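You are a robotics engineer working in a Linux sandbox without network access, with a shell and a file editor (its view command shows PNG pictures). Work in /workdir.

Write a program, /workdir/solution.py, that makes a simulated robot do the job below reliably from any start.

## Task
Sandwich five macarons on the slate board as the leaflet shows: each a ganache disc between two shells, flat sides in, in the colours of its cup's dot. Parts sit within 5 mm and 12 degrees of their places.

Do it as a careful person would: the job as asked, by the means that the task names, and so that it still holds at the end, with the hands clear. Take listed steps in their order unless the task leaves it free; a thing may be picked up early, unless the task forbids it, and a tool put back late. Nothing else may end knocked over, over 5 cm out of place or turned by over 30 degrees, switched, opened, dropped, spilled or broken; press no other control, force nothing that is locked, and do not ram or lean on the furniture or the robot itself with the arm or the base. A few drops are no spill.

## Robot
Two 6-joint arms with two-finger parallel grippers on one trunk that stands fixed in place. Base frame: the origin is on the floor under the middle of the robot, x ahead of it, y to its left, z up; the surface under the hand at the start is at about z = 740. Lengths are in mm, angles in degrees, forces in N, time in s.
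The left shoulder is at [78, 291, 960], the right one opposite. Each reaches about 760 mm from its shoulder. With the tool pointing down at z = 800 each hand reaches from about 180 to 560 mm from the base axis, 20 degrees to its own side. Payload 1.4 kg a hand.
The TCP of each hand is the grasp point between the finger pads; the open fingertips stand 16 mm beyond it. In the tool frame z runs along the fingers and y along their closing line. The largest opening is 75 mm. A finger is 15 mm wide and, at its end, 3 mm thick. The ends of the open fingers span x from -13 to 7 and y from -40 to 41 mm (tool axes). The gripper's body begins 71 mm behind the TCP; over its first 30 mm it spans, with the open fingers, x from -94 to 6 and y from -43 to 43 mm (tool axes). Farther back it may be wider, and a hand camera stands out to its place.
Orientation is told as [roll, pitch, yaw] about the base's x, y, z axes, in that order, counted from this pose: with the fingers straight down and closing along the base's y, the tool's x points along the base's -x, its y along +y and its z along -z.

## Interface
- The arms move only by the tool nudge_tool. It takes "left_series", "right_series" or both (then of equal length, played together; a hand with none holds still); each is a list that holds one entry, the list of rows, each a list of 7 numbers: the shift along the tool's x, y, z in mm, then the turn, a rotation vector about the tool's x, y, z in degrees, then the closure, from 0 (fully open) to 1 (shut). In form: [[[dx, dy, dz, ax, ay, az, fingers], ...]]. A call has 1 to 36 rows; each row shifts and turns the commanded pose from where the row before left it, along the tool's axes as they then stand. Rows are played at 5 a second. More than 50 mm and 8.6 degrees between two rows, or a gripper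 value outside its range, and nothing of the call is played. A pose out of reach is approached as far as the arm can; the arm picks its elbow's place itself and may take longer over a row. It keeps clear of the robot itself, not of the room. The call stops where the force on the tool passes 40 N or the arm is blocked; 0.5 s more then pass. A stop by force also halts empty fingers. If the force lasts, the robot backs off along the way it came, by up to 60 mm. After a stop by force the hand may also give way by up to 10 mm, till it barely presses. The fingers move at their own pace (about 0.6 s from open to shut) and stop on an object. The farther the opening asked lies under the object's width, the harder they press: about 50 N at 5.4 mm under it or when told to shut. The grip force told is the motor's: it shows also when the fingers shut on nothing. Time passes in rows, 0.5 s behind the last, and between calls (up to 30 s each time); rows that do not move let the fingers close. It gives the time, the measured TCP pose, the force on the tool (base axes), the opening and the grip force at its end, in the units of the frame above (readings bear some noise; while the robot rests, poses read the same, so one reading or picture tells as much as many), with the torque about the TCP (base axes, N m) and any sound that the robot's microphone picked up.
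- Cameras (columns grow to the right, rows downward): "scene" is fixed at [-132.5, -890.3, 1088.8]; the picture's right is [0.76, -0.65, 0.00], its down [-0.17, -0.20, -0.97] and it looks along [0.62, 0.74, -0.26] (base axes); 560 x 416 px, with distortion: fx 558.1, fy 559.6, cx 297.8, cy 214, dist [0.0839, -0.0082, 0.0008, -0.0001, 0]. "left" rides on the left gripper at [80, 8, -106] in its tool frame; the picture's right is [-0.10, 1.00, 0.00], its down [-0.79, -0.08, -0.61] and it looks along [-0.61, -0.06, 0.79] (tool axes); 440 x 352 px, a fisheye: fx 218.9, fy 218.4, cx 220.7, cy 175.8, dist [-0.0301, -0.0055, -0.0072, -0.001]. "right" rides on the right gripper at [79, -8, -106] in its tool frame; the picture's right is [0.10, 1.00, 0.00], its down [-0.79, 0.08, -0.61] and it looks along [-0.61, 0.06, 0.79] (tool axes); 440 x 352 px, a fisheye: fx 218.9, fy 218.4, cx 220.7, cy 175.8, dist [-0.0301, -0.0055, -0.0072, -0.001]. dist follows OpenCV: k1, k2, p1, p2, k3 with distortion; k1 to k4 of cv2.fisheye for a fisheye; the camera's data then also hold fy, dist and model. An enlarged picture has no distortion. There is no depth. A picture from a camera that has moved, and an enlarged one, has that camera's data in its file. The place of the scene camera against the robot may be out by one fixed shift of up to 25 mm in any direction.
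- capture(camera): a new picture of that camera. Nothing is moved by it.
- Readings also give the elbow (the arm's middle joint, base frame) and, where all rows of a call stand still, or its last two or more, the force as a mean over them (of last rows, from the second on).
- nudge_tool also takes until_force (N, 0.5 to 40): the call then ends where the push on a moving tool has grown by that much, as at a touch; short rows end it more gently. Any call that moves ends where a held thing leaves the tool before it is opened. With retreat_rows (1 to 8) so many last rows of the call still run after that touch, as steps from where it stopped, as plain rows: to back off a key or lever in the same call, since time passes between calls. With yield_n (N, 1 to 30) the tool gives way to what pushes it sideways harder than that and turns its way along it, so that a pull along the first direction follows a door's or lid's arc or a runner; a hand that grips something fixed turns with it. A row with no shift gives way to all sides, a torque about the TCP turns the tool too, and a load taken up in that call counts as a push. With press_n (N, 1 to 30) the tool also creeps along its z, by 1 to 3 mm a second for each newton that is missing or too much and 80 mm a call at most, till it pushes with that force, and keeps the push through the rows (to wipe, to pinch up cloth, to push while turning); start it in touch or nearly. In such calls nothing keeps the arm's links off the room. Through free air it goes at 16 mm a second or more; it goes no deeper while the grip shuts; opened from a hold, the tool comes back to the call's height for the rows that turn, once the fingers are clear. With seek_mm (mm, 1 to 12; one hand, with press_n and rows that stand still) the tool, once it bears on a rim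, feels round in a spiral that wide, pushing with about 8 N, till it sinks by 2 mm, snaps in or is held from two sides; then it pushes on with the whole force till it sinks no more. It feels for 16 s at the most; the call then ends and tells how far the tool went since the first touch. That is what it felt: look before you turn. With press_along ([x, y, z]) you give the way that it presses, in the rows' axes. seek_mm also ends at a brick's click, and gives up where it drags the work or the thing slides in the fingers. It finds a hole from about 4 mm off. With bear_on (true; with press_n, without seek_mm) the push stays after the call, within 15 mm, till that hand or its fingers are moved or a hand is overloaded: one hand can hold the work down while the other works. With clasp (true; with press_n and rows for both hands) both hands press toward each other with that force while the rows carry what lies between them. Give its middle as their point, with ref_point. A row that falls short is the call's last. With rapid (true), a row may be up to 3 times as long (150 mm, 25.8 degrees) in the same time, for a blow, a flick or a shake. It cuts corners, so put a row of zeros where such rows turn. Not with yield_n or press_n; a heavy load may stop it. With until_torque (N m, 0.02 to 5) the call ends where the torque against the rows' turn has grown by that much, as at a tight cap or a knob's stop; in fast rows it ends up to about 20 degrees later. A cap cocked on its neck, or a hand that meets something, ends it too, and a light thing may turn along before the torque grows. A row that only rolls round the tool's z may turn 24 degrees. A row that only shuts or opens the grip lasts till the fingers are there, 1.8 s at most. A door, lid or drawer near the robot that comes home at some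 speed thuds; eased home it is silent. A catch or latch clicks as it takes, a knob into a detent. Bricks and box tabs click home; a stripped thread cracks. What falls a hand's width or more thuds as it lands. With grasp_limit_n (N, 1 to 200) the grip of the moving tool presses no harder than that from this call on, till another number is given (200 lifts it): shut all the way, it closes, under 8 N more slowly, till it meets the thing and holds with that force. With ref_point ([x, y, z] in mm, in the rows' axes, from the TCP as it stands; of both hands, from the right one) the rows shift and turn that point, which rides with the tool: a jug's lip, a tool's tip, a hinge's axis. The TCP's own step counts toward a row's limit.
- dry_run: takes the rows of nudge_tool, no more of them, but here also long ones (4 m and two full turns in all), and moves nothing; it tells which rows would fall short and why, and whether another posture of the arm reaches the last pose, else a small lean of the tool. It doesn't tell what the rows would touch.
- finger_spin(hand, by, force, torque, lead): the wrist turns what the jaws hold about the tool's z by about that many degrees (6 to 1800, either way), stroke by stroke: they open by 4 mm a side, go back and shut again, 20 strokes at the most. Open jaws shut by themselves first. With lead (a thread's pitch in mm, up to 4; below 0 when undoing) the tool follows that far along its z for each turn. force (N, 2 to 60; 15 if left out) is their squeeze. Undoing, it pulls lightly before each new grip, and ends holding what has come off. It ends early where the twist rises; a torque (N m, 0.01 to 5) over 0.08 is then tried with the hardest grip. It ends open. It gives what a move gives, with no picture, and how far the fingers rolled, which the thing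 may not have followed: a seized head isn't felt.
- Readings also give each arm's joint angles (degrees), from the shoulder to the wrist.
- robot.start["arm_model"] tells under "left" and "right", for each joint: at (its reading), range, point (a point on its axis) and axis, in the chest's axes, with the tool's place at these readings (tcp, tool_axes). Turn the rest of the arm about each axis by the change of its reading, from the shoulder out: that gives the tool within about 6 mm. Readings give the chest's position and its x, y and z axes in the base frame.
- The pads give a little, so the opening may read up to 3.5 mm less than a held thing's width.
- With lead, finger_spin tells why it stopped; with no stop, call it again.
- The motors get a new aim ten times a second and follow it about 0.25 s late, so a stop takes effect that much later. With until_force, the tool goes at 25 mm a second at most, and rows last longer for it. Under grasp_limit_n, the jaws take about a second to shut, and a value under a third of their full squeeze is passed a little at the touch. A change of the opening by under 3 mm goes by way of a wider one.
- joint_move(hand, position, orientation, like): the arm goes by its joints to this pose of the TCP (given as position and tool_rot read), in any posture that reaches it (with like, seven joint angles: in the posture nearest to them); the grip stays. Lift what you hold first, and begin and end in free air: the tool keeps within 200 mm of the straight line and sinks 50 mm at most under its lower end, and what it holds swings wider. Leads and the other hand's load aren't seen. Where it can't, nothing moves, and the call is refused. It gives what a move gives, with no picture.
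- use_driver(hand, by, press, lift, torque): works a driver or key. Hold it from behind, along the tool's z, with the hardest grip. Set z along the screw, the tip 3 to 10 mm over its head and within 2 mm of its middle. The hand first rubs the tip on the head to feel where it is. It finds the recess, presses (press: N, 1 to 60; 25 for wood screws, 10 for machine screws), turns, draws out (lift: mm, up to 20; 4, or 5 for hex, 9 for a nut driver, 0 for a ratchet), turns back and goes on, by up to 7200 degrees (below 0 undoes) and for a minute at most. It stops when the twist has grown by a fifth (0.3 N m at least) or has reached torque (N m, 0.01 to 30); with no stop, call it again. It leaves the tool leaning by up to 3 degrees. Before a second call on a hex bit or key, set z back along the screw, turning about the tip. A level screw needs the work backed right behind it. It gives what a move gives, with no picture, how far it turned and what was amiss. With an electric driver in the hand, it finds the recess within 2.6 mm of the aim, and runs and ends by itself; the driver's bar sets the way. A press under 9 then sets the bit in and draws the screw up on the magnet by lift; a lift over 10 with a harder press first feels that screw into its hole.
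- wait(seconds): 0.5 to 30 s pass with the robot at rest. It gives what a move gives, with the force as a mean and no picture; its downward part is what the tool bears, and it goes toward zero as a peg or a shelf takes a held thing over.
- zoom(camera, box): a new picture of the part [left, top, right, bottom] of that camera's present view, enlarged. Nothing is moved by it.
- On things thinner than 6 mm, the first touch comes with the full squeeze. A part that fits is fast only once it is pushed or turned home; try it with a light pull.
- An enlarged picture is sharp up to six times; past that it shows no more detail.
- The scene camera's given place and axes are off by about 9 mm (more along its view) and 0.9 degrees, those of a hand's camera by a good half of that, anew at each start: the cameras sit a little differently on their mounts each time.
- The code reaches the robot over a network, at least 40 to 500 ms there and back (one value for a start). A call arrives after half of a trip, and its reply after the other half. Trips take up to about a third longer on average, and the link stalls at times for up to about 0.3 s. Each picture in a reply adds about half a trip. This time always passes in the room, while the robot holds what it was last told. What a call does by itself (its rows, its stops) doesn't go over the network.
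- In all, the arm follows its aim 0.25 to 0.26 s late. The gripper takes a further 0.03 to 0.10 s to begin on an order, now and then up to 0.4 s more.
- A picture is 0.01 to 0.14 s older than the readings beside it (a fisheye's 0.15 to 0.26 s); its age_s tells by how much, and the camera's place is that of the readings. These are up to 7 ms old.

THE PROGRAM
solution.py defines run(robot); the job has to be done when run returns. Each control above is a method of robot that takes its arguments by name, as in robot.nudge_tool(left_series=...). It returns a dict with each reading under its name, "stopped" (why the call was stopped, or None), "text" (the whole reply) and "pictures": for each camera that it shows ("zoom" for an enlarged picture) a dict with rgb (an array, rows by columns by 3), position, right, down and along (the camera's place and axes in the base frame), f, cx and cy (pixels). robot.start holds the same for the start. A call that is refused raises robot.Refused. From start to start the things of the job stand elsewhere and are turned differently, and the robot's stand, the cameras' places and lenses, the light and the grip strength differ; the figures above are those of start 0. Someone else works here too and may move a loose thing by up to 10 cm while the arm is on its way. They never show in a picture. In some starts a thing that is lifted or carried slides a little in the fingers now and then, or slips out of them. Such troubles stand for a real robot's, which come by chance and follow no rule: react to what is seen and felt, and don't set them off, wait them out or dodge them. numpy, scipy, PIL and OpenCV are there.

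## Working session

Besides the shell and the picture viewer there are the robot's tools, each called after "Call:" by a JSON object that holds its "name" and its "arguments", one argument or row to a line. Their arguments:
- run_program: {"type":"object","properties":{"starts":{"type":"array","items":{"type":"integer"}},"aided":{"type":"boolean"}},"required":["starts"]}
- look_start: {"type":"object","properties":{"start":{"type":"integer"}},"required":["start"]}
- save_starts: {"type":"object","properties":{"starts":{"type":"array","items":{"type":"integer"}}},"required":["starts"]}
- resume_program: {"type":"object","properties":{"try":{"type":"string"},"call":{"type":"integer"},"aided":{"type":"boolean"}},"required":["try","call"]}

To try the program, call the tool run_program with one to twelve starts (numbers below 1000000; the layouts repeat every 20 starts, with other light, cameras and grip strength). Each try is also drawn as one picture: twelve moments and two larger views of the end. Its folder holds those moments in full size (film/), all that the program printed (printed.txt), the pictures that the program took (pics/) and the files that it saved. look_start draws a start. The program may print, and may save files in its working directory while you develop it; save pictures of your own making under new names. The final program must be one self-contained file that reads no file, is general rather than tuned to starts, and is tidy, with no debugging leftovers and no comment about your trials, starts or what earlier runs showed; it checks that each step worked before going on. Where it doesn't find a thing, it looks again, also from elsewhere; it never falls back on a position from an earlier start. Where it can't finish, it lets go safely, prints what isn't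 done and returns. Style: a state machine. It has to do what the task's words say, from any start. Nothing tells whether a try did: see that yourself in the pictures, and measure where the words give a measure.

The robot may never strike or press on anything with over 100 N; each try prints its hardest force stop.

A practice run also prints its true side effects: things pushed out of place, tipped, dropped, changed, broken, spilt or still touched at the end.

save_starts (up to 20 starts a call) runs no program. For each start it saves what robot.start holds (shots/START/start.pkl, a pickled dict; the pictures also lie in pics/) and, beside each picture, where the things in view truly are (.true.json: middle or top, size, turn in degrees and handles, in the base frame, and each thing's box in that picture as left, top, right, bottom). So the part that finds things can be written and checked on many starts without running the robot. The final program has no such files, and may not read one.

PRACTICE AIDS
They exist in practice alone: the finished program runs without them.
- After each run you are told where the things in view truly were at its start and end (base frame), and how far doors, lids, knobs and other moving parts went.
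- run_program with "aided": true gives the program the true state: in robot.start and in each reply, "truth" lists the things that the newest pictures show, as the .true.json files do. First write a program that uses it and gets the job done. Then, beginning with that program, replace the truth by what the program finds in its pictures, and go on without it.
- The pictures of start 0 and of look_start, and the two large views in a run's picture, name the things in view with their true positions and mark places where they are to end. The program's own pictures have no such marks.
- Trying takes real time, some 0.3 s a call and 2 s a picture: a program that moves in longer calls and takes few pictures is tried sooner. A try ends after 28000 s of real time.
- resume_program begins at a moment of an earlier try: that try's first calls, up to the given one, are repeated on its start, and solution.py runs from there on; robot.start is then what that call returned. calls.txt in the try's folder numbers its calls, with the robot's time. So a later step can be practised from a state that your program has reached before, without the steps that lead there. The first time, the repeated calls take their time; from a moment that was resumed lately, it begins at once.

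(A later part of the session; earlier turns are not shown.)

```bash
cd /workdir && cat src/a_head.py src/h_job.py
```

```text
"""Sandwich five macarons on the slate board.

The layers go on in the leaflet's order: all lower shells (flat side up), all
ganache discs, all upper shells (flat side down).  The hand cameras find the
things and calibrate the arms against them; every grasp and every placing is
aimed from a close picture and checked in another one.  A part that no single
arm can bring to its cup is handed over on a free spot of its tray.

Units: mm, degrees, N.  Positions are in the base frame unless said otherwise.
"""
import itertools
from collections import Counter
from copy import copy
from dataclasses import dataclass, field, replace
from enum import Enum, auto

import cv2
import numpy as np
from scipy.optimize import linear_sum_assignment
from scipy.spatial.transform import Rotation

# ---------------------------------------------------------------- the things

TABLE_Z, TRAY_Z, LEDGE_Z, SLATE_Z, RIM_Z = 740.0, 744.0, 748.5, 753.9, 758.1
CUP_OFFSETS, DOT_OFFSET = 66.0 * np.arange(-2, 3), 39.8
SLATE = np.array([-168, -56.5, 0]), np.array([168, 29.5, SLATE_Z])      # its corners, from the middle cup
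TRAY_REACH = 150.0                                                      # of the parts from their tray's middle
UP = np.array([0.0, 0.0, 1.0])


def lathe(profile):
    """Points on a body of revolution, from (height, radius) pairs."""
    turn = np.linspace(0, 2 * np.pi, 72, endpoint=False)
    return np.array([[r * np.cos(a), r * np.sin(a), z] for z, r in profile for a in turn])


SHELL_PROFILE = [(-5, 20.0), (-3, 20.65), (-0.5, 20.05), (1.5, 19.2), (3, 17.4), (4.2, 13.5), (5, 5)]
SHAPES = {
    'upper': lathe(SHELL_PROFILE),
    'lower': lathe([(-z, r) for z, r in SHELL_PROFILE]),
    'ganache': lathe([(-4, 17.5), (-3.1, 18.7), (3.1, 18.7), (4, 17.5)]),
    'dot': lathe([(0, 12.55)]),
    'rim': lathe([(0, 24.35), (SLATE_Z - RIM_Z, 24.35)]),
}
# The lit tops; the flanks under them may be lost in shadow.
FACES = {**SHAPES, 'lower': lathe([(5, 19.85), (3.3, 20.45)]), 'ganache': lathe([(4, 17.5), (3.1, 18.7)]),
         'rim': lathe([(0, 24.35)])}

DIAMETER = {'disc': 39.5, 'upper': 41.0, 'lower': 41.0, 'ganache': 37.2, 'dot': 25.1, 'rim': 48.7}
USUAL_Z = {'disc': 749.0, 'dot': SLATE_Z, 'rim': RIM_Z}
HALF_HEIGHT = {'lower': 5.0, 'ganache': 4.0, 'upper': 5.0}
FLAT_UP = {'lower': 1, 'ganache': 0, 'upper': -1}
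LAYERS = ['lower', 'ganache', 'upper']
STACK_Z = {'lower': 759.7, 'ganache': 768.4, 'upper': 777.6}    # middles of the parts in a cup

PAPER_WHITE = np.array([1.017, 1.0, 0.938])     # in the light for which these colours hold
SHELL_COLOURS = {'green': (150, 188, 111), 'yellow': (217, 188, 81), 'purple': (159, 123, 178),
                 'blue': (107, 156, 190), 'brown': (121, 83, 58)}
GANACHE_COLOURS = {'mango': (240, 150, 58), 'vanilla': (228, 222, 205), 'caramel': (212, 165, 100),
                   'raspberry': (187, 56, 70), 'chocolate': (84, 63, 51)}
COLOURS = {**SHELL_COLOURS, **GANACHE_COLOURS}
# Hue range (degrees) and least saturations by which coloured discs are cut out of a picture.
HUE_BANDS = [((6, 66), (0.24, 0.32, 0.42)), ((6, 28), (0.32,)), ((38, 66), (0.32,)), ((66, 145), (0.15, 0.25)),
             ((172, 228), (0.14, 0.22, 0.3, 0.37)), ((245, 320), (0.09, 0.16, 0.22)), ((325, 368), (0.4,))]
WHITE_LEVELS = (110, 130, 150, 170, 190, 210, 228, 243)
LEAST_AGREEMENT, MOST_DOUBT, SIDE_CLEAR = 0.7, 5.0, 0.4

LEAFLET_HALF_WIDTH, LEAFLET_LENGTH, LEAFLET_LEAN = 210.0, 300.0, 30.0

# ----------------------------------------------------------------- the robot

CAMERA_MOUNT = {'left': np.array([79.5, 7.8, -106.3]), 'right': np.array([79.5, -7.8, -106.3])}
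FINGERTIP = np.array([6.5, 0.0, 16.0])      # tool frame: between the near corners of the tips
FULL_OPENING = 75.3
GRIP_FORCE, TOUCH_FORCE, STOP_FORCE = 10, 4, 12
CLOSE_UP = [110, 70, 330, 246]              # part of a hand camera's view around the fingertips
# Corners of a finger and of the gripper's body (tool frame; a finger's y counts from its pad).
FINGER_ENDS = [np.array(corners, float) for corners in (
    [(6.5, 0, 16), (6.5, 3, 16), (-3.5, 0, 16), (-3.5, 3, 16), (6.5, 0, -12), (6.5, 7, -12), (-32, 0, -12)],
    [(6.5, 0, -12), (6.5, 7, -12), (-32, 0, -12), (6.5, 0, -66), (6.5, 28, -66), (-94, 0, -66), (-94, 24, -66)])]
GRIPPER_BODY = np.array([(x, y, z) for x in (6, -94) for y in (-62, 62) for z in (-62, -104)], float)
# Balls (x, y, z, radius) that stand for a finger and for the rest of the hand when room is reckoned.
FINGER_BALLS = np.array([(4.5, 1.5, 14, 2), (-2, 1.5, 14, 2), (2, 3, 0, 4.5), (-14, 3, 2, 4),
                         (-3, 7, -25, 9), (-42, 7, -25, 9), (-80, 12, -62, 14)])
BODY_BALLS = np.array([(x, y, -82, 19) for x in (-8, -78) for y in (-46, 0, 46)] + [(82, 0, -110, 20)])
ARM_RADIUS = 50.0
LEAST_ELBOW, STEADY_ELBOW = 20.0, 40.0      # an arm stretched beyond the second is slow to settle
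PLAY = np.array([0.03, 0.27, 0.12, 0.5, 0.45, 0.44])    # how far friction holds each joint behind its command
PLATFORM = np.array([-400, -500, 0]), np.array([168, 500, 856])     # the robot's own stand

# ------------------------------------------------------------------ the work

HOVER_Z = 805.0                                             # of the fingertips, between the places
# Of the fingertips over a held part's underside: below its widest line, and clear of the cup's rim.
TIP_HEIGHT = {'lower': 5.5, 'ganache': 3.0, 'upper': 0.5}
# Steps by which a part goes down onto its goal.  An upper shell isn't pressed: it would drag the ganache along.
SET_HEIGHTS = {'lower': (4, 1, -1, -2), 'ganache': (4, 1, -1), 'upper': (4, 1, 1)}
GRIP_SPREAD = np.array([2.0, 0.7, 1.5])                     # of a held part's place in the fingers
HELD_LOOKS = 0.99                                           # of its size, as the fingers shade its edge
OPEN_BY = 13.0                                              # over a part's width
LEDGE_ROOM = 12.0                                           # between a finger and a tray's outer edge
PITCHES = np.arange(-10.0, 46, 5)
RELAY_COST = 2.5
AIM_WITHIN, GOOD_WITHIN, ALLOWED = 2.0, 3.0, 4.0            # of a part from its place

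# Stances as fingertips' x, y, z, then yaw and pitch.
PARKS = {'left': (203, 505, 965, 55, 0), 'right': (265, -443, 965, -35, 0)}
FIRST_LOOKS = [(340, -400, 950, -15, 55), (290, -340, 890, -15, 15), (300, -250, 870, 15, 30), (270, -130, 890, 5, 5)]
# The other looks hold for a leaflet that stands at NEAR_LEAFLET, and are shifted with the real one.
NEAR_LEAFLET = np.array([450.0, -190.0, 0.0])
CLOSE_LOOKS = {
    'right': [(340, -20, 850, 45, 30), (310, -100, 850, -10, 10), (320, -250, 835, 20, 20),
              (300, -500, 850, -25, 10), (380, -490, 835, -20, 30)],
    'left': [(340, 270, 950, -5, 55), (330, 290, 845, -45, 30), (430, 170, 835, -10, 30), (290, 160, 850, -5, 10),
             (330, 40, 845, 10, 25), (300, -20, 855, -50, 20)]}
# Places from which a lost thing is sought: first counted from its last place, then from the leaflet.
NEARBY_LOOKS = [(0, 0), (-70, 0), (0, 110), (0, -110), (80, 0)]
TABLE_LOOKS = [(-150, 0), (-150, -170), (-140, -340), (-20, -340), (-150, 170), (-130, 350), (-10, 350)]


# ------------------------------------------------------------- state machine

class State(Enum):
    SURVEY = auto()
    CHOOSE = auto()
    APPROACH = auto()
    SWAP = auto()
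    GRASP = auto()
    CARRY = auto()
    AIM = auto()
    CLOSE_IN = auto()
    SET_DOWN = auto()
    RELEASE = auto()
    CHECK = auto()
    SEEK_PART = auto()
    SEEK_BOARD = auto()
    TURN_BACK = auto()
    INSPECT = auto()
    WIND_UP = auto()
    DONE = auto()


class Job:
    """Each state is a method that does one step, checks it and names the next state."""

    def __init__(self, robot):
        self.robot = robot
        self.right, self.left = Hand(robot, 'right'), Hand(robot, 'left')
        self.scene = Scene()
        self.planner = Planner(self.scene, [self.right, self.left])
        self.hand = None            # the one that is away from its parking place
        self.transfer = None
        self.yaw = 0.0
        self.grip = None            # the held part's middle from the fingertips, in tool axes
        self.origin = None          # where the held part lay
        self.tries = Counter()
        self.inspected = set()      # cups
        self.given_up = {}          # cup: why

    def run(self):
        state = State.SURVEY
        while state is not State.DONE:
            dbg('==', state.name, self.transfer and str(self.transfer.part))  #dbg
            try:
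                state = getattr(self, state.name.lower())()
            except self.robot.Refused as refusal:
                print(f'The robot refused a call: {refusal}')
                state = State.DONE if state is State.WIND_UP else State.WIND_UP
        self.report()

    def report(self):
        if not self.scene.parts:
            print('Not done: the board and the parts were not found.')
        for part in self.scene.parts:
            if not part.placed:
                print(f'Not done: the {part} is not in its place; {self.given_up.get(part.cup, "the work broke off")}.')

    # -- helpers

    @property
    def part(self):
        return self.transfer.part

    def too_often(self, what, limit):
        """Counts a try at something and tells whether it was one too many."""
        self.tries[what] += 1
        return self.tries[what] > limit

    def give_up(self, part, why):
        self.given_up[part.cup] = f'the {part} {why}'
        return State.CHOOSE

    def travel(self, goal):
        """Go to a stance by a free way.  If that fails, the planner will shun the stance."""
        route = self.planner.route(self.hand, goal, self.transfer and self.part)
        if route is not None and self.hand.move(route):
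            return True
        self.planner.failed.append((self.hand, goal))
        return False

    def take_turn(self, hand):
        """Park the other hand before this one works."""
        if self.hand not in (None, hand):
            self.hand.set_opening(FULL_OPENING)
            if not (self.scene.parts and self.travel(self.hand.park)):
                self.hand.move([self.hand.stance().at(self.hand.park.tip[2]), self.hand.park])
        self.hand = hand

    def rise(self):
        stance = self.hand.stance()
        return stance.tip[2] > HOVER_Z - 5 or self.hand.move([stance.at(HOVER_Z)], pace=0.5)

    def try_otherwise(self, stance, state):
        """Back away from a stance that didn't serve, and shun it from now on."""
        self.planner.failed.append((self.hand, stance))
        self.rise()
        return state

    def holds_part(self):
        return self.hand.closure == 1 and -6 < self.hand.opening - DIAMETER[self.part.kind] < 3

    def lost_part(self):
        """The fingers are empty; the part lies somewhere below them."""
        self.grip = None
        self.part.centre = at_height(self.hand.pose()[0], TRAY_Z + HALF_HEIGHT[self.part.kind])
        self.inspected.clear()
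        return State.SEEK_PART

    def goal(self):
        return self.scene.place_of(self.part) if self.transfer.spot is None else self.transfer.spot

    def grasp_stance(self):
        pitch = self.transfer.pitch
        return Stance(grasp_tip(self.part.kind, self.part.centre, self.yaw, pitch), self.yaw, pitch)

    def release_stance(self, above):
        pitch = self.transfer.pitch
        return Stance(self.goal() + above * UP - attitude(self.yaw, pitch) @ self.grip, self.yaw, pitch)

    def held_centre(self):
        tip, rot = self.hand.pose()
        return tip + rot @ self.grip

    def observe(self, close_up=True):
        """Take a picture; gives it, the loose parts that it confirms and whether it confirms the board."""
        view = self.hand.look(close_up)
        if self.grip is not None:
            self.part.centre = self.held_centre()
        return view, *self.scene.observe(self.hand, view)

    def sight_held(self, view):
        """The held part's sighting; it may have slid in the fingers."""
        view.block_out()
        rot, expected = self.hand.pose()[1], self.held_centre()
        for slide in (0, 5, -5, 10):
            sighting = fit_part(view, self.part.kind, expected + rot @ [-slide, 0, 0], 5)
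            if sighting and sighting.share > 0.33 and sighting.agreement > 0.65:
                dbg('  held', self.grip, 'miss', rot.T @ (sighting.centre(view) - expected), '%.2f %.2f' % (sighting.share, sighting.agreement), slide)  #dbg
                return replace(sighting, local=sighting.local * HELD_LOOKS)
        dbg('  held: not seen')  #dbg
        return None

    def measure_grip(self, view):
        """Weigh where the part is seen in the fingers against where it was thought to be; gives the sighting."""
        sighting = self.sight_held(view)
        if sighting is not None:
            rot = self.hand.pose()[1]
            weights = sighting.weights @ view.rot.T @ rot
            normal, miss = weights.T @ weights, (sighting.centre(view) - self.held_centre()) @ rot
            self.grip = self.grip + np.linalg.solve(normal + np.diag(1 / GRIP_SPREAD ** 2), normal @ miss)
        return sighting

    # -- states

    def survey(self):
        """Look round with both hands, calibrate them, and find the leaflet, the board and the parts."""
        if self.too_often('survey', 3):
            return State.WIND_UP
        scene, hands = self.scene, (self.right, self.left)
        elsewhere = (self.tries['survey'] - 1) * np.array([-15.0, 25.0, 15.0])
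        scene.cups, scene.parts = [], []
        self.take_turn(self.left)
        self.look_round(self.right, FIRST_LOOKS, elsewhere)
        self.register((0.3, 0.2))
        scene.leaflet = find_leaflet(self.right.model.survey)
        if scene.leaflet is None:
            return State.SURVEY
        shift = elsewhere + (scene.leaflet.centre - NEAR_LEAFLET) * [1, 0.6, 0]
        for hand in hands:
            self.look_round(hand, CLOSE_LOOKS[hand.side], shift)
        things = self.register((0.3, 0.2, 0.15))
        views = self.right.model.survey + self.left.model.survey
        if any(hand.model.fingertips is None for hand in hands) or not scene.read_board(things, views):
            return State.SURVEY
        if len(scene.find_parts(things, scene.parts)) < len(scene.parts) and self.tries['survey'] < 2:
            return State.SURVEY
        for reach in (7, 4, 3):
            for view in views:
                scene.sight(view, reach)
            for hand in hands:
                hand.model.solve((10, 5, 3, 3))
            scene.adopt_marks()
        scene.leaflet = find_leaflet(self.right.model.survey) or scene.leaflet
        dbg([(c.shell, c.ganache) for c in scene.cups], scene.board, [h.model.flaws for h in hands])  #dbg
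        return State.CHOOSE

    def look_round(self, hand, stances, shift):
        self.take_turn(hand)
        model = hand.model
        for numbers in stances:
            stance = stance_of(*numbers)
            hand.move([replace(stance, tip=stance.tip + shift)], rest=2)
            model.survey.append(hand.look())
            if stance.pitch >= 25:
                model.survey.append(hand.look(close_up=True))
        close_ups = [view for view in model.survey if view.fisheye is None]
        model.fingertips = find_fingertips(close_ups, model.mount_pos, model.mount_rot)

    def register(self, slacks):
        """Calibrate both hands roughly from the round things in their pictures; gives those things."""
        views = self.right.model.survey + self.left.model.survey
        for slack in slacks:
            for view in views:
                view.block_out()
            things = gather(views, slack)
            self.right.model.solve()
            self.left.model.solve()
        return things

    def choose(self):
        """Take the part that is easiest to bring in the lowest open layer; but first clear the cups of later parts."""
        waiting = [part for part in self.scene.parts if not part.placed and part.cup not in self.given_up]
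        if not waiting:
            return State.INSPECT
        layer = [part for part in waiting if part.kind == waiting[0].kind]
        strays = [part for part in waiting if part not in layer and self.scene.blocks_a_cup(part)]
        transfers = (list(filter(None, (self.planner.transfer(part, aside=True) for part in strays)))
                     or list(filter(None, (self.planner.transfer(part) for part in layer if part.centre is not None))))
        if not transfers:
            return self.give_up(layer[0], 'was not found' if layer[0].centre is None else 'is out of reach')
        last = self.transfer and self.part
        transfer = min(transfers, key=lambda t: t.cost + (t.hand is not self.hand) - 2 * (t.part is last))
        dbg('  plan', transfer.part, transfer.hand.side, transfer.pitch, transfer.spot, transfer.cost)  #dbg
        if self.too_often(transfer.part, 10):
            return self.give_up(transfer.part, 'could not be brought there')
        self.take_turn(transfer.hand)
        self.transfer = transfer
        return State.APPROACH

    def approach(self):
        """Bring the open fingers just over the part, looking at it on the way down."""
        hand, part = self.hand, self.part
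        self.yaw = self.planner.best_yaw(hand, part, part.centre, self.transfer.pitch)
        hand.set_opening(DIAMETER[part.kind] + OPEN_BY)
        if self.yaw is None or not self.travel(self.grasp_stance().at(HOVER_Z)):
            return State.CHOOSE
        view, seen, _ = self.observe()
        if part not in seen:
            return self.try_otherwise(self.grasp_stance(), State.SEEK_PART)
        if norm(part.centre - self.scene.place_of(part)) < GOOD_WITHIN:
            return State.CHECK
        part.note_side(view)
        dbg('  side', part.flat)  #dbg
        side_shows = part.kind == 'lower' or not self.scene.blocks_a_cup(part)
        if self.scene.look_alike(part) or side_shows and self.scene.is_upside_down(part):
            return State.SWAP
        if self.scene.note_ledges(view, part):
            dbg('  ledge', self.scene.ledge_distance(part.centre))  #dbg
            return State.CHOOSE
        over = self.grasp_stance().at(part.centre[2] + viewing_height(self.transfer.pitch))
        if not hand.move([over], pace=0.4):
            return self.try_otherwise(over, State.CHOOSE)
        if part not in self.observe()[1]:
            return self.try_otherwise(over, State.SEEK_PART)
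        return State.SWAP if self.scene.look_alike(part) else State.GRASP

    def swap(self):
        """The thing has another part's colour, or the wrong side up: the two change roles, or it gets another look."""
        self.rise()
        if self.too_often(('swap', self.part), 4):
            return self.give_up(self.part, 'lies the wrong side up')
        other = self.scene.look_alike(self.part) or self.scene.twin_of(self.part)
        if other is None:
            return self.try_otherwise(self.grasp_stance(), State.CHOOSE)
        self.part.swap_with(other)
        return State.CHOOSE

    def grasp(self):
        """Go down round the part, shut gently and lift it.  A hand whose fingers have slid off goes deeper."""
        hand, part, stance = self.hand, self.part, self.grasp_stance()
        stance = stance.at(stance.tip[2] - 0.8 * min(self.tries['slid off', hand], 2))
        hand.ease_down(stance)
        miss = hand.pose()[0] - stance.tip
        if norm(miss[:2]) > 3.5 or miss[2] > 3.3:
            return self.try_otherwise(stance, State.CHOOSE)
        hand.grip(0)
        tip, rot = hand.pose()
        if self.holds_part():
            self.rise()
        if not self.holds_part():
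            self.tries['slid off', hand] += 1
            hand.grip(DIAMETER[part.kind] + OPEN_BY)
            return self.try_otherwise(stance, State.SEEK_PART)
        self.grip, self.origin, part.mark = (part.centre - tip) @ rot * [1, 0, 1], part.centre, None
        if abs(part.centre[2] - HALF_HEIGHT[part.kind] - TRAY_Z) < 1:
            self.scene.free_spots.append(at_height(part.centre, TRAY_Z))
        return State.CARRY

    def carry(self):
        """Bring the part over its goal."""
        self.rise()
        self.yaw = self.planner.best_yaw(self.hand, self.part, self.goal(), self.transfer.pitch)
        arrived = self.holds_part() and self.yaw is not None and self.travel(self.release_stance(0).at(HOVER_Z))
        if not self.holds_part():
            return self.lost_part()
        if not arrived:
            return State.TURN_BACK if self.yaw is None or self.too_often(('carry', self.part), 3) else State.CARRY
        return State.AIM

    def aim(self):
        """See the goal, what already lies there, and the part in the fingers."""
        view, _, board_seen = self.observe()
        if self.transfer.spot is None:
            if not board_seen:
                return State.SEEK_BOARD
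            stack = self.part.cup.stack
            if stack and not self.scene.lies_right(view, stack[-1]) and not self.too_often(('below', self.part), 1):
                below = stack.pop()
                below.put_at(below.centre)
                return State.TURN_BACK
        self.measure_grip(view)
        return State.CLOSE_IN

    def close_in(self):
        """Bring the part just over its goal, and see both once more."""
        over = self.release_stance(viewing_height(self.transfer.pitch))
        arrived = self.hand.move([over], pace=0.4)
        if not self.holds_part():
            return self.lost_part()
        if not arrived:
            return self.try_otherwise(over, State.TURN_BACK if self.too_often(('carry', self.part), 3) else State.CARRY)
        view, _, board_seen = self.observe()
        self.measure_grip(view)
        return State.SET_DOWN if board_seen or self.transfer.spot is not None else State.SEEK_BOARD

    def set_down(self):
        """Lower the part onto its goal and see whether it is in the right place; if not, lift it a little."""
        hand, part = self.hand, self.part
        hand.ease_down(self.release_stance(0), SET_HEIGHTS[part.kind])
        if not self.holds_part():
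            return self.lost_part()
        view = self.observe()[0]
        sighting, centre, goal = self.measure_grip(view), self.held_centre(), self.goal()
        tip, rot = hand.pose()
        if sighting is not None:
            centre = sighting.centre_at(view, goal[2] if part.kind == 'ganache' else max(goal[2], centre[2]))[0]
        dbg('  rests', centre - goal, 'by grip', self.held_centre() - goal, true_offset(part))  #dbg
        part.centre = at_height(centre, goal[2])
        if self.transfer.spot is not None or gap(centre, goal) < AIM_WITHIN or self.too_often(('set', part), 2):
            return State.RELEASE
        self.grip = (centre - tip) @ rot
        hand.move([hand.stance().at(tip[2] + 14)], pace=0.4)
        return State.CLOSE_IN

    def release(self):
        """Open and lift the empty fingers."""
        self.hand.grip(DIAMETER[self.part.kind] + 10)
        self.grip = None
        self.part.put_at(self.part.centre)
        self.rise()
        return State.CHECK

    def check(self):
        """See that the part lies where it should; if not, it counts as loose again."""
        part = self.part
        view, seen, board_seen = self.observe()
        if part not in seen:
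            return State.SEEK_PART
        if self.transfer.spot is not None:
            return State.CHOOSE
        if not board_seen:
            return State.SEEK_BOARD
        part.note_side(view)
        if part.kind == 'lower' and part.flat < -SIDE_CLEAR:
            return State.SWAP
        off = gap(part.centre, self.scene.place_of(part))
        dbg('  check', part.centre - self.scene.place_of(part), part.flat, true_offset(part))  #dbg
        if off < GOOD_WITHIN or off < ALLOWED and self.too_often(('mend', part), 2):
            part.mark = None
            part.cup.stack.append(part)
        return State.CHOOSE

    def seek_part(self):
        """Look for a part that isn't where it was thought to be, from one place after another."""
        scene, part = self.scene, self.part
        self.rise()
        self.hand.set_opening(FULL_OPENING)
        for hand, stance in self.planner.lookouts(part.centre, self.hand):
            self.take_turn(hand)
            self.travel(stance)
            view, seen, board_seen = self.observe(close_up=False)
            if not board_seen:
                scene.find_board(view)
            if part in seen or scene.find_strays(view, seen, part):
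                return State.CHOOSE
        return self.give_up(part, 'was lost from sight')

    def seek_board(self):
        """Look for the board, which isn't where it was thought to be."""
        hand, holding = self.hand, self.grip is not None
        self.rise()
        if not self.too_often(('board', self.part), 4):
            for other, stance in self.planner.lookouts(self.scene.place_of(self.part), hand):
                if holding and other is not hand:
                    continue
                self.take_turn(other)
                self.travel(replace(stance, pitch=self.transfer.pitch) if holding else stance)
                if holding and not self.holds_part():
                    return self.lost_part()
                if self.scene.find_board(other.look()):
                    return State.CARRY if holding else State.SEEK_PART
        self.give_up(self.part, 'could not be aimed at its cup')
        return State.TURN_BACK if holding else State.CHOOSE

    def turn_back(self):
        """The goal can't be had with this hold: bring the part to a free spot, or else back to where it lay."""
        if self.too_often(('back', self.part), 4):
            return State.WIND_UP
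        spot = self.planner.resting_spot(self.hand, self.part, self.transfer.pitch)
        self.transfer.spot = self.origin if spot is None else spot
        self.tries['carry', self.part] = 0
        return State.CARRY

    def inspect(self):
        """Look once more at the top of every stack."""
        cup = next((cup for cup in self.scene.cups if cup not in self.inspected and cup not in self.given_up), None)
        if cup is None:
            return State.WIND_UP
        self.inspected.add(cup)
        transfer = self.planner.transfer(cup.stack[-1])
        if transfer is None:
            return State.INSPECT
        self.take_turn(transfer.hand)
        self.transfer = replace(transfer, spot=None)
        self.yaw = self.planner.best_yaw(self.hand, self.part, self.part.centre, transfer.pitch)
        if not self.travel(self.grasp_stance().at(HOVER_Z + 15)):
            return State.INSPECT
        cup.stack.pop().put_at(self.part.centre)
        return State.CHECK

    def wind_up(self):
        """Put down what is still held, and park."""
        if self.grip is not None and self.holds_part():
            self.hand.ease_down(self.hand.stance().at(TABLE_Z))
            self.hand.grip(DIAMETER[self.part.kind] + 10)
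        if self.hand is not None:
            self.rise()
            self.take_turn(None)
        return State.DONE


def run(robot):
    Job(robot).run()
```

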